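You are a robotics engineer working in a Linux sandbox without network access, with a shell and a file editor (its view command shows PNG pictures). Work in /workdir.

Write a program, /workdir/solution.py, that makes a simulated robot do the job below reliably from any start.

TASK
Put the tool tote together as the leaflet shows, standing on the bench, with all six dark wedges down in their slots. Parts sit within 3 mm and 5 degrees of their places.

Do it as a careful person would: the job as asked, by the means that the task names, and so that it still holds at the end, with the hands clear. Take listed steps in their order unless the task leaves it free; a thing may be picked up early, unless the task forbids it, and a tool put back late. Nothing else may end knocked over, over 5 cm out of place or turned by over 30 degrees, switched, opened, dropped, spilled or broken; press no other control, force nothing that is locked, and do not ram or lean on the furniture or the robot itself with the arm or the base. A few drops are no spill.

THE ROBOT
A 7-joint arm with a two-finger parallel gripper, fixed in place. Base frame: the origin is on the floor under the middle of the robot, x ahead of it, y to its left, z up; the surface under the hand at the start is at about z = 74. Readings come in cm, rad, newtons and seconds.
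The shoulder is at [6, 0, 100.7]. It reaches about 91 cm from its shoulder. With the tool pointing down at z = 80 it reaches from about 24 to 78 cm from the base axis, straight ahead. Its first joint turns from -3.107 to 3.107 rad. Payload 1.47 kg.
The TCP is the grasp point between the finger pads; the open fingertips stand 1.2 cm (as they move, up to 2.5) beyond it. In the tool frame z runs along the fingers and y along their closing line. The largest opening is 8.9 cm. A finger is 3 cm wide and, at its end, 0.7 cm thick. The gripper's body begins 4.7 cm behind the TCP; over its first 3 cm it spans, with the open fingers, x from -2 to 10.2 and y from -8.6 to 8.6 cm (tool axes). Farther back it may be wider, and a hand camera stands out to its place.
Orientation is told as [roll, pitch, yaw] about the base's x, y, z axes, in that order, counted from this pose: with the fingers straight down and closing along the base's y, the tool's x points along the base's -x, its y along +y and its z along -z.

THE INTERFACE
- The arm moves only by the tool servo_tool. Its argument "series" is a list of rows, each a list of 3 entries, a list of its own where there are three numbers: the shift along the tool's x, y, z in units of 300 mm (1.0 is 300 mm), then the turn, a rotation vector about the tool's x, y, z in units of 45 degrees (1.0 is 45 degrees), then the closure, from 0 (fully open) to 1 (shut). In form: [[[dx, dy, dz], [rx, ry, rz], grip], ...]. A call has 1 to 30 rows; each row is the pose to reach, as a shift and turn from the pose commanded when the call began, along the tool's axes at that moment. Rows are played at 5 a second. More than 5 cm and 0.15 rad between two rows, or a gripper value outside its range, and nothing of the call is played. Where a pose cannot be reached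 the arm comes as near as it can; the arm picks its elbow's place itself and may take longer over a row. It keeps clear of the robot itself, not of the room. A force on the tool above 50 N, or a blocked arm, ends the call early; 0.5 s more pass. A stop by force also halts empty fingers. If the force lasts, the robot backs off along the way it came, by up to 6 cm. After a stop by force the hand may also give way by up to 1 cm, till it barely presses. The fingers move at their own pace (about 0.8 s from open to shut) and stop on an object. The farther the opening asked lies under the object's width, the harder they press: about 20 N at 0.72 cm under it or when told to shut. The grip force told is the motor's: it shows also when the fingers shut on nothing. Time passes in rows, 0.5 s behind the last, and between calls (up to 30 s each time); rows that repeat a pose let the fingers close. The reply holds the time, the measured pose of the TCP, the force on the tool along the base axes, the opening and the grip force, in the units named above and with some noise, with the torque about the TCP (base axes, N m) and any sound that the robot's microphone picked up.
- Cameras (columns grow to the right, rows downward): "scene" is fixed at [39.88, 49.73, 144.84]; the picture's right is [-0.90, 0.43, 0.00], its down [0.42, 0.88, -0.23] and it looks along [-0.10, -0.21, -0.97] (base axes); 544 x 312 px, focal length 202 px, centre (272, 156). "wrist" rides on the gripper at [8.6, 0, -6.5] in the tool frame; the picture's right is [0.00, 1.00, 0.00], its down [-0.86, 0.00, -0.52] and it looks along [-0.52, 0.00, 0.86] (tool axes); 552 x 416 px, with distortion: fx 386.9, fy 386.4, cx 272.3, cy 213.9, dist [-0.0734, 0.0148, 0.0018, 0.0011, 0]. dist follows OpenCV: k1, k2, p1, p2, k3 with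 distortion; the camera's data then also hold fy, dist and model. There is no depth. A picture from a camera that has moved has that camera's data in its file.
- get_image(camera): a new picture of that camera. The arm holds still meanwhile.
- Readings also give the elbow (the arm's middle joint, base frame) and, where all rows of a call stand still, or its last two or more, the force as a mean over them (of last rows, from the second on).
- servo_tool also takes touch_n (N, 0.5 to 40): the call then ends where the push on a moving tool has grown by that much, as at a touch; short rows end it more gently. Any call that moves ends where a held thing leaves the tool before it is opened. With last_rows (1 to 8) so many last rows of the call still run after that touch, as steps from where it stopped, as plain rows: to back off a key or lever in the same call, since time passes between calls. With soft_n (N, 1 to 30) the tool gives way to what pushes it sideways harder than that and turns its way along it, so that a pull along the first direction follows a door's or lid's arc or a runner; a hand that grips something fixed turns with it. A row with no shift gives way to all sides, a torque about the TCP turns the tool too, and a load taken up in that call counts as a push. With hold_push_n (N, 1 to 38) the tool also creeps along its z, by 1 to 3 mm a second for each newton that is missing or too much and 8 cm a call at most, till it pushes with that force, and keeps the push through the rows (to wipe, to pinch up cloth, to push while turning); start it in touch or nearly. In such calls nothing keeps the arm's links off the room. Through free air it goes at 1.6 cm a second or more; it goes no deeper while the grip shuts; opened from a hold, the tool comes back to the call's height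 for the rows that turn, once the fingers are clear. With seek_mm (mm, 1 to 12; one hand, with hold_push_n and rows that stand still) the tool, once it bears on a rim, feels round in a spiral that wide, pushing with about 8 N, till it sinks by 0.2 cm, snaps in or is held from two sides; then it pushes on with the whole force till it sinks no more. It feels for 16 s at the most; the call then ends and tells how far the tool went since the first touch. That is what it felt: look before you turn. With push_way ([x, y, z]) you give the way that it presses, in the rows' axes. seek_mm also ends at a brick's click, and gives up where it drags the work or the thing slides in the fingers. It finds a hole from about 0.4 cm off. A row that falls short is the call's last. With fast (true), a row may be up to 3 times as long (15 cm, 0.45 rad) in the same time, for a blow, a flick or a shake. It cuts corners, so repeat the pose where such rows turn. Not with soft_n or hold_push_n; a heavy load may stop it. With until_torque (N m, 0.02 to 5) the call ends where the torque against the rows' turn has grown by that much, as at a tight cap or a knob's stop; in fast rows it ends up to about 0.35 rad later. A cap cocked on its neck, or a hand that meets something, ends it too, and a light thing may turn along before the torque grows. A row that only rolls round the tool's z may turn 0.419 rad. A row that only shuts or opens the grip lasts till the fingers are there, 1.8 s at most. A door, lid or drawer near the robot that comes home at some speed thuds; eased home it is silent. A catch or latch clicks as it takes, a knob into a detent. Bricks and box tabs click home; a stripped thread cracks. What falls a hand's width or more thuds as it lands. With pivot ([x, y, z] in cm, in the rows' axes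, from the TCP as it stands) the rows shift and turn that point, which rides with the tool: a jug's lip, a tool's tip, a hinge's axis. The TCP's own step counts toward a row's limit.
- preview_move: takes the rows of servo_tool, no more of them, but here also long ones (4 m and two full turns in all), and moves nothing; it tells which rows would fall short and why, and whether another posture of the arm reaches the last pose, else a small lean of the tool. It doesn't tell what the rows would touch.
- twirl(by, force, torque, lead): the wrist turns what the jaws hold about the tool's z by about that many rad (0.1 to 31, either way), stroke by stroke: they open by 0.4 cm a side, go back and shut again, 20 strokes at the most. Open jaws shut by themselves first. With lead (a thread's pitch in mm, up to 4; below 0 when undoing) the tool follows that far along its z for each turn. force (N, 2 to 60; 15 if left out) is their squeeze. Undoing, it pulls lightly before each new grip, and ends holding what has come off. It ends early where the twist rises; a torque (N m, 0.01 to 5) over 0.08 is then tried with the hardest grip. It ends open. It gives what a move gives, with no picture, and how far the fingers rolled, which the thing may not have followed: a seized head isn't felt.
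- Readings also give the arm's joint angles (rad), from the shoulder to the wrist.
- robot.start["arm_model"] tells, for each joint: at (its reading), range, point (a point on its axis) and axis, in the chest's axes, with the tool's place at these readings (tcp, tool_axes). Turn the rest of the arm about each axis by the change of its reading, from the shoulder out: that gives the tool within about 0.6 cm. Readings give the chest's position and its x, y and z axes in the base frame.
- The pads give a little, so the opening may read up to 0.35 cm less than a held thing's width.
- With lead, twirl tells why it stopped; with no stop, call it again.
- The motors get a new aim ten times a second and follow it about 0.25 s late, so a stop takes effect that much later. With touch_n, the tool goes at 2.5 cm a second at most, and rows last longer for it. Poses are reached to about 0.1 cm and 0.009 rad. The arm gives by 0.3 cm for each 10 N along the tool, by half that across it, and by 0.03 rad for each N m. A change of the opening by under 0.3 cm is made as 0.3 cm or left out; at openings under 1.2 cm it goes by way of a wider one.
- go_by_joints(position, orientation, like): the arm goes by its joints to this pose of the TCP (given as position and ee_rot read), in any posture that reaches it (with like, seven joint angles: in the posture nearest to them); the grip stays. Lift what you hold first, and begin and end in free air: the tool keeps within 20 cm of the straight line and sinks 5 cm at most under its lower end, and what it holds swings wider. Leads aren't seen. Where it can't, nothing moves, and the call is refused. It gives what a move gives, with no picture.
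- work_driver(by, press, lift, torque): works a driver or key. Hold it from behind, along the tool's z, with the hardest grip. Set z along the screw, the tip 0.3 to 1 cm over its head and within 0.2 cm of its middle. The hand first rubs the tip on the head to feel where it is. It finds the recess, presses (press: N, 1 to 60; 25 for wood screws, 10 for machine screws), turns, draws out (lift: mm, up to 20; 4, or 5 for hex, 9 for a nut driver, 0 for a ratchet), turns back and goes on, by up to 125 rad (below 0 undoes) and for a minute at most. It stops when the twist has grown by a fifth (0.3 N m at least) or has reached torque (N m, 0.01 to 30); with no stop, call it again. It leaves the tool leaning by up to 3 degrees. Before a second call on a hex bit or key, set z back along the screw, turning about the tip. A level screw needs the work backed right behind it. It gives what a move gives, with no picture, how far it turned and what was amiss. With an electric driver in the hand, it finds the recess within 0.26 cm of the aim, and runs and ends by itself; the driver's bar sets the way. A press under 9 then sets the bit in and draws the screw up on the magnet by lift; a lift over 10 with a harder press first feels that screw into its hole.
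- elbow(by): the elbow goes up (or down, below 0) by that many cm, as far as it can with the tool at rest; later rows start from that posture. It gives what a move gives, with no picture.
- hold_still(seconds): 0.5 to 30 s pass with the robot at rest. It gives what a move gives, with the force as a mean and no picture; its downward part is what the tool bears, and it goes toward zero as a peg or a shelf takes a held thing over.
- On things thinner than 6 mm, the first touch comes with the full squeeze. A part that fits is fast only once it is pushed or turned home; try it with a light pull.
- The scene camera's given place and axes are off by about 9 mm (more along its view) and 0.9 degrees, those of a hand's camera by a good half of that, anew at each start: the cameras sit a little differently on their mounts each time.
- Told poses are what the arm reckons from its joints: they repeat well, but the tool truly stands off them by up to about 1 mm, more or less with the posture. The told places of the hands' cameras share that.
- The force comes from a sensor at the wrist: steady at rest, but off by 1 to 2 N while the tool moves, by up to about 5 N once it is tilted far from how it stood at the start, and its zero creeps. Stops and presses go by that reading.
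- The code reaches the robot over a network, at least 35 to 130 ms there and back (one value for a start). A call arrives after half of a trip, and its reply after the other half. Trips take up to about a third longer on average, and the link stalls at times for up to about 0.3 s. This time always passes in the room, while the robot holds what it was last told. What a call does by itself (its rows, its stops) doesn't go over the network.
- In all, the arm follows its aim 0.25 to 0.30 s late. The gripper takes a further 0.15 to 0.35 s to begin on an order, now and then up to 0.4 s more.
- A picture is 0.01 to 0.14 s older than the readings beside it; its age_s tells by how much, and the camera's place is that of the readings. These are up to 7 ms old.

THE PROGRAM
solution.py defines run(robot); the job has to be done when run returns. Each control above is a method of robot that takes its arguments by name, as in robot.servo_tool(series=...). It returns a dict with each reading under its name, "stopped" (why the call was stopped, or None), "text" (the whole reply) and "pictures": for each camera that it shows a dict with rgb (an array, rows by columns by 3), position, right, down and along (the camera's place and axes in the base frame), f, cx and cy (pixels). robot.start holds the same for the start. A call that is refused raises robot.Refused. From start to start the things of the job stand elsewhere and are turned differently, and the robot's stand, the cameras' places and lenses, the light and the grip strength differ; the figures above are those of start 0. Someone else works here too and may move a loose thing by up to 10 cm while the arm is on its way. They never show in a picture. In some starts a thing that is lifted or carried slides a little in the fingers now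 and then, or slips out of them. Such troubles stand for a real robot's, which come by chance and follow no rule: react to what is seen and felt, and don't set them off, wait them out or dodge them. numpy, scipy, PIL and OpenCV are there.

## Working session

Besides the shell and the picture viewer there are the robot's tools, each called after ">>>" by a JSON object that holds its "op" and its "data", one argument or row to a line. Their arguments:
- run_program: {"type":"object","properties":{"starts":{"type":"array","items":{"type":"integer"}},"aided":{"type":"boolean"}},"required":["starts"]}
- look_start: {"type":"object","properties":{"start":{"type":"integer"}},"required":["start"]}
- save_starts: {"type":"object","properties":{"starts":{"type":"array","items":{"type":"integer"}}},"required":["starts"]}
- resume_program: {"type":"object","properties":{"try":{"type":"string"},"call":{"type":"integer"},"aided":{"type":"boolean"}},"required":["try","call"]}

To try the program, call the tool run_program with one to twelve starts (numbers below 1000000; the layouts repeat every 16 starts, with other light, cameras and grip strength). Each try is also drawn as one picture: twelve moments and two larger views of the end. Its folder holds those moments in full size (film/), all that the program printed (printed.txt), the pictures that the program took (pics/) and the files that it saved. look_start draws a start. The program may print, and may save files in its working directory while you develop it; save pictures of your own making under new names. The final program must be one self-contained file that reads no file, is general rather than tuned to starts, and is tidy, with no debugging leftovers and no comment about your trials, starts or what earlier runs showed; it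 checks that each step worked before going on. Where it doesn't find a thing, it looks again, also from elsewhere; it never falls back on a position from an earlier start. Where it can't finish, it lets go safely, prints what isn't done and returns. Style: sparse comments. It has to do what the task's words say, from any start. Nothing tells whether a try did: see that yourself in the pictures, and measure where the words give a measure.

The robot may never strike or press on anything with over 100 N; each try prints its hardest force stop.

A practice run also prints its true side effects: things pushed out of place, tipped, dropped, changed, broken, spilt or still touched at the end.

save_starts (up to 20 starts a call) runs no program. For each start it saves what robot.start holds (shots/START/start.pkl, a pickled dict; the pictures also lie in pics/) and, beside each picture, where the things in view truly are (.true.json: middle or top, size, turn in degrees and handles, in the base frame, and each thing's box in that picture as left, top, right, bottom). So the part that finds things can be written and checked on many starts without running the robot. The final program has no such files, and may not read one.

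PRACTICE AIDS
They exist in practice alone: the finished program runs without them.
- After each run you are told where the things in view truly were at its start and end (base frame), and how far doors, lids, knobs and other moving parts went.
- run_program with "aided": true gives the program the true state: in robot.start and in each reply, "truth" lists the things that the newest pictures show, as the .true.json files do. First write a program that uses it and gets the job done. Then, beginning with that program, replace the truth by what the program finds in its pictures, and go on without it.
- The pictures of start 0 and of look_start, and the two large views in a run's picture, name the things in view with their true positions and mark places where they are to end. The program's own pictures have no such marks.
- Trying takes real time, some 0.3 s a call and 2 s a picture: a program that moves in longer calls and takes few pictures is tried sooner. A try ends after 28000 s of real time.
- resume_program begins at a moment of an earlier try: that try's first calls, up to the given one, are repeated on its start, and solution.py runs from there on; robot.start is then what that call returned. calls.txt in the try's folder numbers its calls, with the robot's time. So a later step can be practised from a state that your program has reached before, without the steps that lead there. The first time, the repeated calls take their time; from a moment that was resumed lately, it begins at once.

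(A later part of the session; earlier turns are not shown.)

```bash
cd /workdir && cat src/30_arm.py src/40_bench.py
```

```text
# ---------------------------------------------------------------- arm

DOWN = pose(np.diag([-1.0, 1.0, -1.0]))
FULL = 8.88
LOWEST, HIGHEST = np.array([[-1.5, -1.3, -1, 0.6, -1.4, 0.2, -2.65], [2.0, 1.5, 1, 3.08, 1.4, 2.7, 2.65]])


class Trouble(Exception):
    """A step went otherwise than planned."""


class Arm:
    def __init__(self, robot):
        self.robot, self.reply, self.camera = robot, robot.start, Camera()
        model = robot.start['arm_model']
        chest = pose(np.transpose(robot.start['chest axes']), robot.start['chest position'])
        self.zero, self.pivots = np.array(model['at']), carry(chest, model['point'])
        self.axes = unit(np.array(model['axis']) @ chest[:3, :3].T)
        self.twists = [pose(np.cross(np.eye(3), axis), np.cross(pivot, axis)) * np.c_[[1, 1, 1, 0]]
                       for pivot, axis in zip(self.pivots, self.axes)]
        self.home = chest @ pose(np.transpose(model['tool_axes']), model['tcp'])
        self.shoulder = self.pivots[1]
        self.T, self.asked = self.measured, FULL

    @property
    def measured(self):
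        return pose(Rotation.from_euler('xyz', self.reply['ee_rot']).as_matrix(), self.reply['position']) @ DOWN

    @property
    def opening(self):
        return self.reply['opening']

    @property
    def joints(self):
        return np.array(self.reply['joint angles'])

    def forward(self, q):
        """Tool poses, and the joints' pivots and axes, for rows of joint angles."""
        T, pivots, axes = np.tile(np.eye(4), (len(q), 1, 1)), [], []
        for pivot, axis, K, angle in zip(self.pivots, self.axes, self.twists, (q - self.zero).T[..., None, None]):
            pivots.append(T[:, :3, :3] @ pivot + T[:, :3, 3])
            axes.append(T[:, :3, :3] @ axis)
            T = T @ (np.eye(4) + np.sin(angle) * K + (1 - np.cos(angle)) * (K @ K))
        return T @ self.home, np.stack(pivots, 1), np.stack(axes, 1)

    def solve(self, goals):
        """Joint angles with the elbow up for a stack of tool poses, and which of these are within reach."""
        goals = np.reshape(goals, (-1, 4, 4))
        azimuth = heading((goals[:, :3, 3] - 25 * goals[:, :3, 2] - self.shoulder).T)
        q = np.tile([0, 0.3, 0, 1.5, 0, 1.3, 0], (len(goals), 1))
        q[:, 0], q[:, 6] = azimuth, wrap(azimuth - heading(goals[:, :3, 0].T))
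        used = [0, 1, 3, 4, 5, 6]
        for _ in range(12):
            T, pivots, axes = self.forward(q)
            error = np.c_[goals[:, :3, 3] - T[:, :3, 3], 15 * np.cross(T[:, :3, :3], goals[:, :3, :3], axis=1).sum(2)]
            reached = norm(error) < 0.03
            if reached.all():
                break
            J = np.dstack([np.cross(axes, T[:, None, :3, 3] - pivots), 30 * axes])[:, used]
            change = np.linalg.solve(J @ J.transpose(0, 2, 1) + 0.5 * np.eye(6), J @ error[..., None])[..., 0]
            q[:, used] += change / np.maximum(1, np.abs(change).max(1) / 0.6)[:, None]
            q = np.clip(q, LOWEST, HIGHEST)
        return q, reached & (norm((pivots[:, 5] - self.shoulder)[:, :2]) > 15)

    def between(self, qa, qb):
        ends = self.forward(np.array([qa, qb]))[0]
        sweep = np.abs(qb - qa)
        n = int(max(norm(ends[0, :3, 3] - ends[1, :3, 3]) / 1.8, (sweep[0] + sweep[4:].sum()) / 0.1)) + 2
        return list(self.forward(np.linspace(qa, qb, n))[0])

    def follow(self, poses, opening=None, **options):
        """Plays the poses as rows. Tells whether the last was reached with no stop."""
        if opening is not None:
            self.asked = opening
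        for first in range(0, len(poses), 25):
            part = poses[first:first + 25]
            rows = [[(D[:3, 3] / 30).tolist(), (rotvec(D) / (np.pi / 4)).tolist(), 1 - self.asked / FULL]
                    for D in inv(self.T) @ np.array(part)]
            self.reply = self.robot.servo_tool(series=rows, **options)
            self.T = part[-1]
            if self.reply['stopped'] or 'out of reach' in self.reply['text']:
                self.T = self.measured
                return False
        return True

    def move(self, goal, step=1.0, **options):
        return self.follow(line(self.T, goal, step, min(0.1, step / 12)), **options)

    def set_opening(self, opening):
        self.follow([self.T] * 3, opening)

    @property
    def felt(self):
        return np.array(self.reply.get('mean force', self.reply['ft_force']))

    def force(self):
        self.follow([self.T] * 3)
        return self.felt

    def by_joints(self, goal):
        self.reply = self.robot.go_by_joints(
            position=goal[:3, 3].tolist(), like=self.solve(goal)[0][0].tolist(),
            orientation=Rotation.from_matrix((goal @ DOWN)[:3, :3]).as_euler('xyz').tolist())
        self.T = self.measured

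    def picture(self):
        return View(self.robot.get_image(camera='wrist')['pictures']['wrist'], self.camera, self.opening)


@functools.lru_cache(None)
def hand_solids(opening):
    knuckle, half = tip_reach(opening) - 5.9, max(5, opening / 2 + 4.15)
    return Solid(finger_blocks(opening)), Solid([
        box(-2, 2, -half, half, -9, knuckle), box(-3.8, 3.8, -5.2, 5.2, -15, -7.7), box(-5, 5, -5, 5, -31, -15),
        box(6.8, 10.4, -2, 2, -8.8, -4.5), box(2, 8, -1, 1, -15, -7)])


def hand(opening):
    return hand_solids(round(float(opening), 1))


def hand_gap(shape, T, opening, most):
    """How far the hand is from a shape at T in the tool's frame; its body keeps some more room."""
    fingers, body = hand(opening)
    return min(fingers.gap(shape, T, most), body.gap(shape, T, most + 0.4) - 0.4)


# For each shape: the axis that the jaws close along, the width there, and spots for the pads to cover.
PADS = {
    BOTTOM: [(Y, 2.6, [(x, y, 3.3) for x in (12.5, -12.5) for y in (2.6, -2.6)])],
    END: [(X, 1.4, [(0, 0, 14.6), (0, 5, 7), (0, -5, 7)]), (Z, 1.2, [(1.4, 0, 0.6), (-1.4, 0, 0.6)])],
    SIDE: [(Y, 1.2, [(x, 0, z) for x in (0, -1.3, 1.3, -6, 6, -8.8, 8.8) for z in (1.5, 3.9)]),
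           (Z, 5.4, [(x, 0, 2.7) for x in (0, -6, 6, -8.8, 8.8)])],
    DIVIDER: [(Y, 1.2, [(x, 0, z) for x in (0, -3.8, 3.8) for z in (1.4, 2.6)]),
              (Z, 4, [(x, 0, 2) for x in (0, -3.8, 3.8)])],
    HANDLE: [(Y, 2.4, [(x, 0, 0.8) for x in np.linspace(-12, 12, 17)]), (Z, 1.6, [(0, 0, 0.8)])],
    WEDGE: [(Y, 2.4, [(0, 0, 3.2)]), (X, 1.2, [(0, 0, 3.2)])],
}


class Grasps:
    """The ways to hold a shape: tool poses in its frame, with their widths and the pads' area on it."""

    def __init__(self, shape):
        small = shape is WEDGE
        pad = at_height(floor_grid((-1.35, -1.1), (1.4, 2.3), 0.18), 0)[..., [0, 2, 1]].reshape(-1, 3)
        found = []
        for (axis, width, spots), sign, turn in itertools.product(
                PADS[shape], (1, -1), np.linspace(0, 2 * np.pi, 48 if small else 24, endpoint=False)):
            ahead = carry(spin(turn * axis), np.roll(axis, 1))
            R = np.c_[np.cross(sign * axis, ahead), sign * axis, ahead]
            for spot, bite, aside in itertools.product(
                    spots, (1.2, 0.8, 0.4, 0.1, -0.2) if small else (1.4, 0.9, 0.55, 0.3, 0.1),
                    (0, -0.6, 0.6, -0.9, 0.9, -1.2, 1.2) if small else (0,)):
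                G = pose(R, spot) @ shift(aside, 0, bite - 2.35)
                touched = min(shape.inside(carry(G, pad + side * (width / 2 - 0.1) * Y)).sum() for side in (1, -1))
                body = hand(width)[1]
                if touched * 0.18 ** 2 > (0.5 if small else 1.2) and body.gap(shape, inv(G), 0.4) >= 0.4:
                    found.append((G, width, touched * 0.18 ** 2))
        self.G, self.width, self.area = map(np.array, zip(*found))


grasps_of = functools.lru_cache(None)(Grasps)

# ---------------------------------------------------------------- the bench

class Bench:
    """Knows what stands where, and how to get about and look without touching it."""

    def __init__(self, robot):
        self.arm = Arm(robot)
        self.things, self.level, self.floor = [], 74.0, 0.0
        self.bottom = self.held = self.hold = self.first_hold = self.width = self.outline = self.fence = None

    def of(self, shape):
        return [thing for thing in self.things if thing.shape is shape]

    def set_outline(self, points):
        """The bench reaches at least as far as these points; the hand stays near them and the robot."""
        self.outline = points[ConvexHull(points[:, :2]).vertices, :2]
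        self.fence = ConvexHull(np.r_[self.outline, self.arm.shoulder[None, :2]]).equations

    def beyond_fence(self, points):
        return (points[..., :2] @ self.fence[:, :2].T + self.fence[:, 2]).max(-1)

    def room(self, T, opening, most=2.0):
        """The least gap round the hand at T and what it holds."""
        points = carry(T, np.concatenate([solid.hull for solid in hand(opening)]))
        least = min(points[:, 2].min() - self.level - self.floor, 10.5 - self.beyond_fence(points).max(), most)
        if self.held:
            least = min(least, carry(T @ self.hold, self.held.shape.hull)[:, 2].min() - self.level + 0.6)
        for thing in self.things:
            if thing is not self.held:
                there = inv(T) @ thing.T
                least = min(least, hand_gap(thing.shape, there, opening, most))
                if self.held:
                    least = min(least, self.held.shape.gap(thing.shape, inv(self.hold) @ there, most))
        return least

    def raised(self, T, z, opening, tight):
        """A pose about over T at this height with a clear way between the two, and its joint angles."""
        inward, rise = unit((self.arm.shoulder - T[:3, 3]) * [1, 1, 0]), max(0, z - T[2, 3])
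        back = -T[:3, 2] * [1, 1, 0] * min(rise, 8) / max(0.5, -T[2, 2])
        for lean in 0, back, 5 * np.cross(Z, inward), 5 * np.cross(inward, Z):
            options = np.array([shift(k * inward + lean + rise * Z) @ T for k in (0, 1, 2, 4, 7, 11, 16, -5, -10)])
            q, reached = self.arm.solve(options)
            top = options[reached.argmax()]
            if reached.any() and all(self.room(P, opening, 0.7) > tight for P in line(T, top, 1.5)):
                return top, q[reached.argmax()]

    def route(self, goal, opening):
        """The lowest clear way, in two parts: up and across by the joints, then down."""
        here = self.arm.T
        tight = min(self.room(here, opening), self.room(goal, opening), 0.7) - 0.15
        D = inv(here) @ goal
        if norm(D[:3, 3]) < 5 and norm(rotvec(D)) < 0.3:
            if all(self.room(T, opening, 0.7) > tight for T in line(here, goal)):
                return [], line(here, goal)
        for z in min(here[2, 3], goal[2, 3]) + np.array([0, 1.5, 3, 5, 7, 10, 13, 16, 20, 24, 29, 35]):
            tops = self.raised(here, z, opening, tight), self.raised(goal, z, opening, tight)
            if None in tops:
                continue
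            (A, qa), (B, qb) = tops
            across = self.arm.between(qa, qb)[1:-1] + [B]
            if all(self.room(T, opening, 1.3) > 1.2 for T in across[::-1]):
                return line(here, A, 1.5) + [A] + across + [B], line(B, goal, 1.5)
        raise Trouble('no clear way')

    def go(self, poses, opening=None, **options):
        """Follows the poses, minding that what is held stays in the fingers."""
        done = self.arm.follow(poses, opening, **options)
        if self.held:
            self.held.T = self.arm.T @ self.hold
            if not done:
                self.arm.force()
            if self.arm.opening < self.width - 0.55:
                thing, self.held = self.held, None
                thing.lost = True
                raise Trouble(f'the {thing.shape.name} slipped out')
        return done

    def travel(self, goal, opening=None):
        arm = self.arm
        if not self.held and abs(arm.joints[2]) > 0.35 and self.room(arm.T, arm.opening, 4) > 3.5:
            arm.by_joints(arm.T)
        across, down = self.route(goal, max(arm.opening, opening or 0))
        if self.floor:
            across, down = across + down, []
        if not self.go(across, opening) or not self.go(down, opening, touch_n=12):
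            self.go(line(arm.T, shift(2 * Z) @ arm.T))
            raise Trouble('stopped on the way')
        if norm(arm.measured[:3, 3] - goal[:3, 3]) > 0.2:
            arm.T = arm.measured

    def viewpoint(self, target, distance, azimuth, slant=0.55):
        """A free tool pose from which the camera looks at the target, about as asked."""
        asked = np.array(list(itertools.product(np.arange(-7, 9) * np.pi / 8, (0.1, 0.32, 0.55, 0.8), (1, 1.2, 1.5))))
        asked = asked[np.argsort(np.abs(asked[:, 0]) + 2 * np.abs(asked[:, 1] - slant) + 2 * asked[:, 2])]
        poses = np.array([shift(target) @ spin((azimuth + turn) * Z) @ DOWN @ spin((tilt - 0.544) * -Y)
                          @ pose(CAMERA[:3, :3]) @ shift(0, 0, -distance * far) @ inv(CAMERA)
                          for turn, tilt, far in asked])
        for T in poses[self.arm.solve(poses)[1]]:
            eye = (T @ CAMERA)[:3, 3]
            spots = target + np.outer(np.linspace(0.2, 1, 40), eye - target)
            if self.room(T, FULL) > 1.5 and all(
                    t.lost or t is self.held or t.shape.distance(carry(inv(t.T), spots)).min() > 0.3
                    for t in self.things):
                return T

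    def view(self, target, distance, azimuth, slant=0.55):
        T = self.viewpoint(np.asarray(target, float), distance, azimuth, slant)
        if T is None:
            return []
        self.travel(T, FULL)
        return [self.arm.picture()]
```

```bash
cd /workdir && cat src/45_lookout.py
```

```text
# ---------------------------------------------------------------- finding things

STOCK = {BOTTOM: 1, LEAFLET: 1, END: 2, SIDE: 2, STAND: 1, HANDLE: 1, DIVIDER: 2, WEDGE: 6}
# Spots to look at (ahead of the bottom and to its left), with the view's azimuth and slant.
FIRST_TOUR = [(12, -12, -0.8, 0.8), (12, -36, -1.0, 0.55), (-2, -40, -1.9, 0.1), (-10, -26, -2.4, 0.32),
              (0, 0, -1.9, 0.55), (-8, 0, 3.1, 0.1), (0, 0, 1.9, 0.55), (-12, 28, 2.4, 0.32), (0, 34, 1.6, 0.1),
              (10, 28, 1.0, 0.55), (10, 10, 0.8, 0.8)]
SECOND_TOUR = [(-22, 30, 2.4, 0.55), (-24, -5, 3.1, 0.32), (-14, -45, -1.9, 0.55), (5, -52, -1.2, 0.55)]
THIRD_TOUR = [(24, -30, -0.6, 0.55), (22, 0, 0.4, 0.32), (20, 25, 0.8, 0.55), (-5, 42, 1.6, 0.55), (0, 0, 2.4, 0.1)]

# How far things may be from where they are thought to be: three shifts and three turns.
AT_REST = np.array([0.1, 0.1, 0.005, 0.0003, 0.0003, 0.02])
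AS_A_WHOLE = np.array([0.3, 0.3, 0.03, 0.0007, 0.0007, 0.03])
IN_PLAY = np.array([0.02, 0.02, 0.002, 0.0002, 0.001, 0.003])
IN_HAND = np.array([0.05, 0.02, 0.03, 0.003, 0.005, 0.003])
SLID = np.array([1.5, 0.05, 1.5, 0.01, 0.4, 0.01])
ANYHOW = np.array([0.3, 0.3, 0.3, 0.05, 0.05, 0.05])
NEAR = (6, 6, 5, 4, 3, 2, 2)


def levelled(T, z):
    return shift(*T[:2, 3], z) @ spin(heading(T[:3, 0]) * Z)


class Lookout(Bench):
    """Finds the things on the bench and keeps track of them."""

    def rough_bottom(self):
        view = View(self.arm.robot.get_image(camera='scene')['pictures']['scene'], Camera())
        grid = floor_grid((15, -60), (90, 80), 0.7)
        uv, framed = view.project(at_height(grid, self.level))
        near = np.abs(norm(grid - self.arm.shoulder[:2]) - 54) < 26
        view.camera.bench = bench_colour(sample(view.colour, uv)[framed & near])
        evidence = evidence_for(BOTTOM, [view], [], grid, self.level)
        T = template_peaks(BOTTOM, BOTTOM.rests[0], evidence, grid, near, 1)[0][1]
        return self.facing(shift(0, 0, self.level) @ T)

    def facing(self, T):
        """The bottom's pose, turned so that x points away from the robot."""
        away = T[:2, 1] @ (T[:3, 3] - self.arm.shoulder)[:2] > 0
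        return T @ spin((QUARTER if away else -QUARTER) * Z)

    def tour(self, frame, stops):
        return [view for u, v, azimuth, slant in stops
                for view in self.view(carry(frame, [u, v, 0]), 42, heading(frame[:, 0]) + azimuth, slant)]

    def find_bottom(self, frame, views):
        grid = carry(frame, at_height(floor_grid((-15, -30), (15, 30), 1.0), 0))
        colours = [sample(view.colour, uv)[framed] for view in views for uv, framed in [view.project(grid)]]
        self.arm.camera.bench = bench_colour(np.concatenate(colours))
        for fit in search(BOTTOM, views, [], frame[:3, 3], 35, BOTTOM.rests):
            bottom = Thing(BOTTOM, fit.T)
            self.arm.camera.offset = np.eye(4)
            rise = calibrate(self.arm.camera, [bottom], views, WIDE)
            if Fit([bottom], views, [], spans=(2, 2)).score > 0.55:
                self.level += rise
                return bottom
        self.arm.camera.offset = np.eye(4)

    def hunt(self, shape, views, spot, radius, rests, others):
        """The pose of one more thing of this shape, or None. Doubtful finds get a closer look."""
        for k in range(4):
            fits = search(shape, views, others, spot, radius, rests, 12 if len(rests) == 1 else 4)
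            if shape is LEAFLET:
                ahead = unit(spot - self.arm.shoulder)
                return next((fit.T for fit in fits if fit.score > 0.25 and fit.T[:3, 1] @ ahead > 0.4), None)
            if not fits or fits[0].score < (0.35 if k < 3 else 0.6):
                return None
            if k == 3 or (fits[0].score > 0.72 and fits[0].count > 8 * shape.radius + 40):
                return fits[0].T
            middle = carry(fits[0].T, shape.middle)
            views += self.view(middle, 36, heading(middle - self.arm.shoulder) + (1.6, -1.6, 0)[k], 0.2)

    def take_stock(self, frame, views, any_way_up):
        for shape, number in STOCK.items():
            spot, radius = ((26, 0, 0), 22) if shape is LEAFLET else ((0, -5, 0), 62)
            while len(self.of(shape)) < number:
                rests = shape.rests if any_way_up else shape.rests[:1]
                T = self.hunt(shape, views, carry(frame, spot), radius, rests, self.things)
                if T is None:
                    break
                self.things.append(Thing(shape, T))
        return len(self.things) == sum(STOCK.values())

    def survey(self):
        arm, bottom, views = self.arm, None, []
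        self.floor = 27
        arm.move(shift(0, 0, max(0, self.level + 33 - arm.T[2, 3])) @ arm.T, 2)
        for _ in range(3):
            frame = self.rough_bottom()
            outward = unit((frame[:3, 3] - arm.shoulder) * [1, 1, 0])
            arm.by_joints(shift(*(arm.shoulder + 42 * outward)[:2], self.level + 35)
                          @ spin((heading(outward) - 0.9) * Z) @ DOWN)
            self.set_outline(carry(frame, box(-14, 14, -30, 28, 0, 0)))
            views += self.tour(frame, FIRST_TOUR)
            bottom = self.find_bottom(frame, views)
            if bottom:
                break
        else:
            raise Trouble('the bottom is not to be seen')
        self.bottom, self.things = bottom, [bottom]
        frame = self.facing(bottom.T)
        for later, stops in enumerate(([], SECOND_TOUR, THIRD_TOUR)):
            views += self.tour(frame, stops)
            if self.take_stock(frame, views, later == 2):
                break
        parts = [thing for thing in self.things if thing.shape is not LEAFLET]
        self.level += calibrate(arm.camera, parts, views, (4, 3, 2, 2))
        self.fence_in()

    def fence_in(self):
        self.set_outline(np.concatenate([carry(thing.T, thing.shape.hull) for thing in self.things]))
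        self.floor = 0

    def find_missing(self):
        frame, self.floor = self.facing(self.bottom.T), 18
        views = self.tour(frame, THIRD_TOUR + SECOND_TOUR[::-1] + FIRST_TOUR)
        self.take_stock(frame, views, False) or self.take_stock(frame, views, True)
        self.fence_in()

    def tote(self):
        return [thing for thing in self.things if thing.seat or thing is self.bottom]

    def move_tote(self, move):
        for thing in self.tote():
            thing.T = rigid(move @ thing.T)

    def refit(self, things, view, close, far, about=None):
        """Fits things near where they were, and farther off if they are not seen there."""
        fit = Fit(things, [view], self.things, close, about, NEAR)
        if fit.score < 0.65 and fit.count > 8:
            wide = Fit(things, [view], self.things, far, about, WIDE)
            if wide.score > max(fit.score + 0.12, 0.5) and wide.total > 1.1 * fit.total:
                return wide
        return fit

    def track_held(self, view):
        thing, pads = self.held, view.tool @ shift(0, 0, 1.5)
        thing.T = view.tool @ self.first_hold
        fit = self.refit([thing], view, IN_HAND, SLID, pads)
        if fit.score < 0.5:
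            slides = [shift(x, 0, z) @ spin(turn * Y) for x, z, turn in itertools.product(
                (0, -0.7, 0.7), (0, 0.7), (0, -0.2, 0.2))]
            slid = max((Fit([thing], [view], self.things, SLID, pads, WIDE, pads @ slide @ inv(pads))
                        for slide in slides), key=lambda f: f.total * f.score)
            fit = slid if slid.score > max(fit.score + 0.12, 0.5) and slid.total > 1.1 * fit.total else fit
        if fit.score > 0.35:
            self.hold = inv(view.tool) @ fit.T
            if norm(carry(fit.T, thing.shape.hull) - carry(thing.T, thing.shape.hull)).max() > 0.25:
                self.first_hold = self.hold
        thing.T = view.tool @ self.hold

    def lean_ends(self, angle):
        for end in self.tote():
            if end.shape is END:
                upright = levelled(end.T, self.bottom.T[2, 3])
                end.T = spin_about(upright[:3, 3], angle * self.bottom.T[:3, 1]) @ upright

    def track_tote(self, view):
        """Follows the tote as a whole, then each part in its play. The bar can make the ends lean."""
        bottom, fits = self.bottom, {}
        self.move_tote(levelled(bottom.T, self.level) @ inv(bottom.T))
        for lean in (0, 0.022, -0.022, 0.045, -0.045) if len(self.tote()) > 10 else (0,):
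            self.lean_ends(lean)
            fits[lean] = self.refit(self.tote(), view, AS_A_WHOLE, ON_BENCH)
            if fits[0].score > 0.75 or fits[0].count < 50:
                break
        lean = max(fits, key=lambda lean: fits[lean].total * fits[lean].score)
        fit = fits[lean]
        self.lean_ends(lean)
        if fit.count > 50 and fit.score > 0.45:
            self.move_tote(fit.move)
            for thing in self.tote():
                fit = Fit([thing], [view], self.things, IN_PLAY, thing.T, (4, 3, 2, 2))
                if fit.count > 25 and fit.score > 0.5:
                    thing.T = fit.T
        elif fit.count > 150 and fit.score < 0.35:
            bottom.lost = True

    def look(self):
        """Takes a picture and brings all that it shows up to date."""
        view = self.arm.picture()
        if self.held:
            self.track_held(view)
        self.track_tote(view)
        for thing in self.things:
            if thing not in [self.held, *self.tote()] and thing.shape is not LEAFLET and not thing.lost:
                aloft = carry(thing.T, thing.shape.hull)[:, 2].min() > self.level + 1
                fit = self.refit([thing], view, *((ANYHOW / 5, ANYHOW) if aloft else (AT_REST, ON_BENCH)))
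                if fit.count > 15 and fit.score > 0.6:
                    thing.T = fit.T
                elif fit.count > 25 + 3 * thing.shape.radius and fit.score < 0.3:
                    thing.lost = True
        return view

    def find_again(self, thing):
        spot, views = np.r_[thing.middle[:2], self.level], []
        others = [other for other in self.things if not other.lost]
        azimuth, frame = heading(spot - self.arm.shoulder), self.facing(self.bottom.T)
        self.floor = 18 if thing.shape in (END, BOTTOM) else 7
        for radius, turns in ((16, (1.3, -1.3)), (28, (0, 2.4, -2.4)), (70, ())):
            for turn in turns:
                views += self.view(spot, 32 if radius < 20 else 42, azimuth + turn, 0.3)
            if not turns:
                views += self.tour(frame, FIRST_TOUR + SECOND_TOUR)
            fit = Fit([thing], views, others, ANYHOW, spans=WIDE)
            T = fit.T if fit.score > 0.65 else self.hunt(thing.shape, views, spot, radius, thing.shape.rests, others)
            if T is not None:
                if thing is self.bottom:
                    self.move_tote(max((T @ twin @ inv(thing.T) for twin in BOTTOM.twins), key=np.trace))
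                thing.T, thing.lost = thing.T if thing is self.bottom else T, False
                break
        self.floor = 0
        if thing.lost:
            raise Trouble(f'a {thing.shape.name} is not to be seen')
```

```bash
cd /workdir && cat src/50_plan.py
```

```text
# ---------------------------------------------------------------- planning

HOVER, SPARE = 6.0, 1.4
FIXTURES = (STAND, LEAFLET)


class Seat:
    """Where a part belongs in the bottom's frame, and the straight way in.

    way points back out. gates are the depths still to go at which the part has to enter something.
    leads are the points of the part that enter first; each follows a host, the seat of another part.
    """

    def __init__(self, step, shape, T, way, aside, start, gates, leads, hosts=()):
        self.step, self.shape, self.T, self.way, self.aside, self.start = step, shape, T, way, aside, start
        self.gates, self.leads, self.hosts = gates, np.array(leads, float), hosts
        self.steepest = {WEDGE: 0.7, END: 0.3}.get(shape, 0.05)
        self.short = 0.7 if shape is WEDGE else 0.0  # a wedge drops the last bit, where the fingers cannot follow
        self.thing = None


def leaflet_steps():
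    signs = (1, -1)

    def place(x, y, z, quarters):
        return shift(x, y, z) @ spin(quarters * QUARTER * Z)

    ends = [Seat(0, END, place(10.7 * s, 0, 0, s + 1), s * X, Z, 5.8, [4.0], [(0.7, 2.6 * t, 3.3) for t in signs])
            for s in signs]
    wedges = [Seat(1, WEDGE, place(12.085 * s, 2.6 * t, 1.8, s - 1), Z, s * X, 3.0, [2.2], [(0, 0, 0)])
              for s in signs for t in signs]
    sides = [Seat(2, SIDE, place(0, 5.6 * t, 2.6, t + 1), Z, t * Y, 11.0, [9.85],
                  [(-10.45 * s * t, 0, 0) for s in signs], ends) for t in signs]
    dividers = [Seat(3, DIVIDER, place(3.4 * s, 0, 4, s), Z, -s * X, 4.9, [4.0],
                     [(5.35 * s * t, 0, 0) for t in signs], sides) for s in signs]
    handle = Seat(4, HANDLE, shift(0, 0, 13.4), X, Z, 26.4, [25.4, 4.0], [(10.7 * s, 0, 0.8) for s in signs], ends)
    keys = [Seat(5, WEDGE, place(12.085 * s, 0, 12.8, s - 1), Z, s * X, 4.2, [2.2], [(0, 0, 0)], [handle])
            for s in signs]
    return [ends, wedges, sides, dividers, [handle], keys]


def tilts(poses):
    return np.arccos(np.clip(-poses[..., 2, 2], -1, 1))


@functools.lru_cache(None)
def clear_grips(step):
    """Which grips leave room between the hand and the parts that are in place by this step."""
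    steps = leaflet_steps()
    seat = steps[step][0]
    parts = [Thing(BOTTOM, np.eye(4))] + [other for seats in steps[:step + 1] for other in seats if other is not seat]
    grasps = grasps_of(seat.shape)
    clear = tilts(seat.T @ grasps.G) < seat.steepest
    for i in np.nonzero(clear & (seat.shape is not HANDLE))[0]:
        home, width = shift(seat.short * seat.way) @ seat.T @ grasps.G[i], grasps.width[i]
        stages = [(home, width), (home, width + SPARE), (home @ shift(0, 0, -3), width + SPARE),
                  (shift((seat.start - seat.short) * seat.way) @ home, width)]
        clear[i] = all(hand_gap(part.shape, inv(T) @ part.T, opening, 0.3) > 0.2
                       for T, opening in stages for part in parts)
    return clear


def working_poses():
    """The farthest poses of the hand round the tote, in the bottom's frame."""
    poses = [shift(15.4, y, 12) @ spin(0.26 * Y) for y in (2.6, -2.6)] + [shift(13.5, 0, 24), shift(19, 0, 16.5)]
    return np.array([spin((turn + np.pi) * Z) @ T @ spin(np.pi * Z) @ DOWN for turn in (0, np.pi) for T in poses])


class Plan:
    """Take the thing, seen as `twin`, at `grip` in its frame; hold it by G; bring it to `goal`."""

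    def __init__(self, thing, twin, G, width, goal, cost, blockers, skew=np.eye(4)):
        self.thing, self.twin, self.G, self.width, self.goal = thing, twin, G, width, goal
        self.cost, self.blockers, self.grip = cost + 1.5 * len(blockers), blockers, G @ skew


class Planner(Lookout):
    def __init__(self, robot):
        super().__init__(robot)
        self.steps, self.site = leaflet_steps(), None

    def loose(self, shape=None):
        return [thing for thing in self.things if thing not in self.tote()
                and thing.shape not in FIXTURES and shape in (None, thing.shape)]

    def open_seats(self, shape=None):
        """The empty seats of the first step that has any."""
        steps = ([seat for seat in step if not seat.thing and shape in (None, seat.shape)] for step in self.steps)
        return next(filter(None, steps), [])

    def tote_to_be(self):
        site = self.bottom.T if self.site is None else self.site
        return [Thing(BOTTOM, site)] + [Thing(seat.shape, site @ seat.T) for step in self.steps[:3] for seat in step]

    def place_of(self, seat, left=0.0):
        """The seat's pose as its hosts really stand, with a depth left to go."""
        T = self.bottom.T @ seat.T
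        if seat.hosts and all(host.thing for host in seat.hosts):
            drawn = carry(T, seat.leads)
            real = np.array([carry(host.thing.T @ inv(host.T) @ seat.T, lead)
                             for host, lead in zip(seat.hosts, seat.leads)])
            turn = np.cross(unit(drawn[-1] - drawn[0]), unit(real[-1] - real[0]))
            T = shift(real.mean(0)) @ spin(turn) @ shift(-drawn.mean(0)) @ T
        return T @ shift(left * seat.way @ seat.T[:3, :3])

    def approach(self, seat):
        """Where a part waits before it goes in."""
        aside = self.bottom.T[:3, :3] @ seat.aside * (1.6 if seat.shape is WEDGE else 0.5)
        return shift(aside) @ self.place_of(seat, seat.start)

    def depth_left(self, seat, thing):
        mark = seat.leads.mean(0) if seat.shape is END else seat.shape.middle
        return (carry(inv(self.place_of(seat)) @ thing.T, mark) - mark) @ (seat.way @ seat.T[:3, :3])

    def workable(self, poses, widths, steepest=1.1, backs=(HOVER, 0)):
        """Which tool poses are steep enough, clear of the bench and within reach, as is the way back from them."""
        good, widths = tilts(poses) < steepest, np.broadcast_to(widths, len(poses))
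        for width in np.unique(widths):
            points = np.concatenate([solid.hull for opening in (width, width + SPARE) for solid in hand(opening)])
            some = good & (widths == width)
            good[some] = (poses[some, 2, :3] @ points.T).min(1) + poses[some, 2, 3] > self.level + 0.17
        for back in backs:
            if good.any():
                good[good] = self.arm.solve(poses[good] @ shift(0, 0, -back))[1]
        return good

    def hindrances(self, poses, width, fixed):
        """The loose things in the way of the open hand at these poses, or None if a fixed thing is."""
        found, fixtures = set(), [thing for thing in self.things if thing.shape in FIXTURES]
        for T in poses:
            def near(things, gap):
                return {t for t in things if hand_gap(t.shape, inv(T) @ t.T, width + SPARE, 0.5) < gap}

            if (self.beyond_fence(carry(T, hand(width + SPARE)[1].hull)).max() > 10
                    or near(fixed, 0.15) or near(fixtures, 0.45)):
                return None
            found |= near(set(self.loose()) - set(fixed), 0.45)
        return found

    def in_the_way_of(self, grip, width, fixed):
        return self.hindrances([grip @ shift(0, 0, -back) for back in (0, 2, 4, HOVER)], width, fixed)

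    def swept(self, shape, poses, gap=0.8):
        """The things other than the tote that a part would meet at these poses."""
        return {thing for thing in self.things if thing not in self.tote()
                and any(shape.gap(thing.shape, inv(T) @ thing.T, gap + 0.1) < gap for T in poses)}

    def grip_costs(self, shape, T):
        """Steep, broad grips over the middle are the best."""
        grasps = grasps_of(shape)
        poses = T @ grasps.G
        lever = norm((poses[:, :3, 3] + 1.5 * poses[:, :3, 2] - carry(T, shape.middle))[:, :2])
        hard_to_see = 0.9 * np.abs(grasps.G[:, 0, 1]) if shape is WEDGE else 0
        return tilts(poses) + 0.12 * lever - 0.7 * np.log(grasps.area) + hard_to_see

    def strokes(self, seat, left, homes):
        """For each grip on the bar, the depth left once the fingers have come up to an end."""
        way = self.bottom.T[:3, :3] @ seat.way
        along = (homes[:, :3, 3] - self.bottom.T[:3, 3]) @ way
        until = np.maximum(0, np.where(along + left > 11, 13.3, -8.1) - along)
        sees_tip = (homes[:, :3, 0] @ way < -0.9) & (np.abs(along + 7.5) < 0.8)
        for gate in seat.gates:
            if left > gate - 0.3:
                until = np.where(sees_tip, until, np.maximum(until, gate + 0.6))
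        return until

    def seat_grips(self, seat, left):
        """The grips that suit the seat, best first: index, cost and the depth that they leave."""
        grasps, place = grasps_of(seat.shape), self.place_of(seat)
        homes, way = place @ grasps.G, self.bottom.T[:3, :3] @ seat.way
        until = self.strokes(seat, left, homes) if seat.shape is HANDLE else np.full(len(homes), seat.short)
        good = clear_grips(seat.step) & ((until == seat.short) | (until < min(left, seat.gates[0]) - 2))
        for depth, backs in (np.full(len(homes), left), (1.5, 0)), (until, (HOVER, 0)):
            poses = homes[good]
            poses[:, :3, 3] += np.outer(depth[good], way)
            good[good] = self.workable(poses, grasps.width[good], backs=backs)
        costs = self.grip_costs(seat.shape, place) + until
        if seat.shape is HANDLE:
            costs -= homes[:, :3, 0] @ way  # better with the tote in view
        return sorted(((i, costs[i], until[i]) for i in np.nonzero(good)[0]), key=lambda row: row[1])

    def plan_fitting(self, seat, things, left):
        """The best way to bring one of these things to the seat, or None."""
        grasps, rows = grasps_of(seat.shape), self.seat_grips(seat, left)
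        swept = self.swept(seat.shape, [self.place_of(seat, depth) for depth in np.linspace(0, left + 0.6, 12)])
        if not rows or (seat.shape is HANDLE and swept - set(self.loose())):
            return None
        index, swept, options = np.array([row[0] for row in rows]), swept & set(self.loose()), []

        @functools.lru_cache(None)
        def at_seat(i, until):
            poses = [self.place_of(seat, depth) @ grasps.G[i] for depth in np.linspace(until, left, 4)]
            return self.hindrances(poses + [poses[0] @ shift(0, 0, -back) for back in (2, 4)], grasps.width[i],
                                   self.tote() if seat.shape is HANDLE else [])

        for thing, twin in itertools.product(things, seat.shape.twins):
            poses = thing.T @ twin @ grasps.G[index]
            far = 0.01 * norm(thing.middle - self.place_of(seat)[:3, 3])
            if left == seat.start or norm(rotvec(inv(self.place_of(seat)) @ thing.T @ twin)) < 1:
                options += [(rows[k][1] + tilts(poses[k]) + far, k, thing, twin)
                            for k in np.nonzero(self.workable(poses, grasps.width[index]))[0]]
        best = None
        for cost, k, thing, twin in sorted(options, key=lambda option: option[0]):
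            if best and cost > best.cost - 0.2:
                break
            i, _, until = rows[k]
            G, width, there = grasps.G[i], grasps.width[i], at_seat(i, until)
            here = None if there is None else self.in_the_way_of(thing.T @ twin @ G, width, [thing, *self.tote()])
            if here is not None:
                plan = Plan(thing, twin, G, width, until, cost, (here | there | swept) - {thing})
                best = plan if best is None or plan.cost < best.cost else best
        return best

    def next_grips(self, shape):
        """A few grips by which a thing of this shape can be brought to its next seat."""
        rows = [row for seat in self.open_seats(shape) for row in self.seat_grips(seat, seat.start)[:4]]
        return sorted({row[0] for row in rows})

    def stays_at_hand(self, shape, T, grips):
        """Whether a thing at T can be taken by one of these grips when the tote is built."""
        grasps, fixed = grasps_of(shape), self.tote_to_be()
        poses = np.concatenate([T @ twin @ grasps.G[grips] for twin in shape.twins])
        widths = np.tile(grasps.width[grips], len(shape.twins))
        return any(self.in_the_way_of(poses[k], widths[k], fixed) is not None
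                   for k in np.nonzero(self.workable(poses, widths))[0])

    def free_spots(self, thing, rest):
        """Poses on the bench with room round them, clear of the work on the tote: the best ones and their costs."""
        low, cell = self.outline.min(0) - 20, 0.5
        free = np.ones(((self.outline.max(0) + 20 - low) / cell).astype(int)[::-1], np.uint8)
        inside = np.zeros_like(free)

        def paint(image, points, value):
            cv2.fillConvexPoly(image, cv2.convexHull(((points[:, :2] - low) / cell).round().astype(np.int32)), value)

        paint(inside, self.outline, 1)
        reach = 18 if self.open_seats(END) else 15
        paint(free, np.r_[carry(self.bottom.T, BOTTOM.hull),
                          carry(self.tote_to_be()[0].T, box(-reach, reach, -7.5, 7.5, 0, 0))], 0)
        for other in self.things:
            if other is not thing:
                paint(free, carry(other.T, other.shape.hull), 0)
        room = cv2.distanceTransform(free, cv2.DIST_L2, 5) * cell * inside
        grid = floor_grid(self.outline.min(0), self.outline.max(0), 1.5).reshape(-1, 2)
        awkward = np.maximum(0, np.abs(norm(grid - self.arm.shoulder[:2]) - 48) - 12)
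        skin, rows = np.r_[thing.shape.hull, thing.shape.skin[::len(thing.shape.skin) // 40]], []
        for turn in np.arange(24) * np.pi / 12:
            T = shift(0, 0, self.level) @ spin(turn * Z) @ rest
            least = sample(room, (grid[:, None] + carry(T, skin)[:, :2] - low) / cell).min(1)
            costs = 0.012 * norm(grid - thing.middle[:2]) + 0.2 * awkward - 0.5 * np.minimum(least, 4.5)
            costs += 0.1 * norm(rotvec(inv(T) @ thing.T)) + np.where(least < 1.3, np.inf, 0)
            for _ in range(8):
                k = costs.argmin()
                rows.append((costs[k], shift(*grid[k], 0) @ T))
                costs[norm(grid - grid[k]) < 5] = np.inf
        rows = sorted((row for row in rows if row[0] < np.inf), key=lambda row: row[0])
        return np.array([T for _, T in rows]).reshape(-1, 4, 4), [cost for cost, _ in rows]

    def plan_moving(self, thing, rests, next_grips=()):
        """The best way to set the thing down elsewhere, in the first of these rests that can be had, or None."""
        shape, grasps = thing.shape, grasps_of(thing.shape)
        skews = [np.eye(4)] + [spin_about(1.5 * Z, angle * X) for angle in (0.2, -0.2, 0.4, -0.4)]
        for rest in rests:
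            spots, spot_costs = self.free_spots(thing, rest)
            suits = functools.lru_cache(None)(lambda k: not next_grips or self.stays_at_hand(shape, spots[k], next_grips))
            costs = self.grip_costs(shape, thing.T) + tilts(rest @ grasps.G) ** 2
            for skew in skews if len(spots) else ():
                good, best = self.workable(shift(*thing.middle[:2], self.level) @ rest @ grasps.G, grasps.width, backs=()), None
                good[good] = self.workable(thing.T @ grasps.G[good] @ skew, grasps.width[good])
                for i in sorted(np.nonzero(good)[0], key=lambda i: costs[i])[:300]:
                    if best and costs[i] + spot_costs[0] > best.cost - 0.4:
                        break
                    G, width = grasps.G[i], grasps.width[i]
                    here = self.in_the_way_of(thing.T @ G @ skew, width, [thing, *self.tote()])
                    for k in np.nonzero(self.workable(spots @ G, width))[0][:60] if here is not None else ():
                        if suits(k) and self.in_the_way_of(spots[k] @ G, width, self.tote()) in (set(), {thing}):
                            plan = Plan(thing, np.eye(4), G, width, spots[k], costs[i] + spot_costs[k], here, skew)
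                            best = plan if best is None or plan.cost < best.cost else best
                            break
                if best:
                    return best

    def good_sites(self, sites, margin):
        """Yields those poses of the bottom at which all the work is within reach and clear of the fixtures."""
        for some in np.array_split(sites, len(sites) // 100 + 1):
            poses = some[:, None] @ working_poses()
            poses[..., :3, 3] += margin * unit((poses[..., :3, 3] - self.arm.shoulder) * [1, 1, 0])
            reached = self.arm.solve(poses)[1].reshape(len(some), 2, -1)
            for site in some[reached[..., :3].all((1, 2)) & reached[..., 3].any(1)]:
                ends = [site @ shift(left * seat.way) @ seat.T for seat in self.steps[0] for left in (0, 3, 6)]
                hands = [site @ T @ shift(0, 0, k) for T in working_poses() for k in (0, 5)]
                if (not self.swept(END, ends, 0.3 + margin) - set(self.loose())
                        and self.hindrances(hands, 2.4, []) is not None):
                    yield site

    def plan_sliding(self):
        """The best way to slide the bottom to a good site, or None."""
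        bottom, grasps, best = self.bottom, grasps_of(BOTTOM), None
        steps = np.arange(-13.5, 14, 1.5)
        moves = np.array(list(itertools.product(steps, steps, np.linspace(-0.6, 0.6, 13))))
        moves = moves[np.argsort(norm(moves * [1, 1, 12]))]
        sites = np.array([bottom.T @ shift(x, y, 0) @ spin(turn * Z) for x, y, turn in moves])
        grips = sorted(np.nonzero((tilts(grasps.G) < 0.3) & (grasps.area > 2.5))[0], key=lambda i: tilts(grasps.G[i]))
        for site in itertools.islice(self.good_sites(sites, 2.0), 25):
            path, cost = line(bottom.T, site, 1.5), 0.2 * norm(carry(site, BOTTOM.hull) - carry(bottom.T, BOTTOM.hull)).max()
            swept = self.swept(BOTTOM, path)
            for i in grips if swept <= set(self.loose()) else ():
                G, width = grasps.G[i], grasps.width[i]
                if self.workable(np.array([bottom.T, site]) @ G, width).all():
                    here = self.in_the_way_of(bottom.T @ G, width, self.tote())
                    there = self.hindrances([T @ G for T in path], width, [])
                    if here is not None and there is not None:
                        plan = Plan(bottom, np.eye(4), G, width, site, cost, here | there | swept)
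                        best = plan if best is None or plan.cost < best.cost else best
                        break
        return best
```

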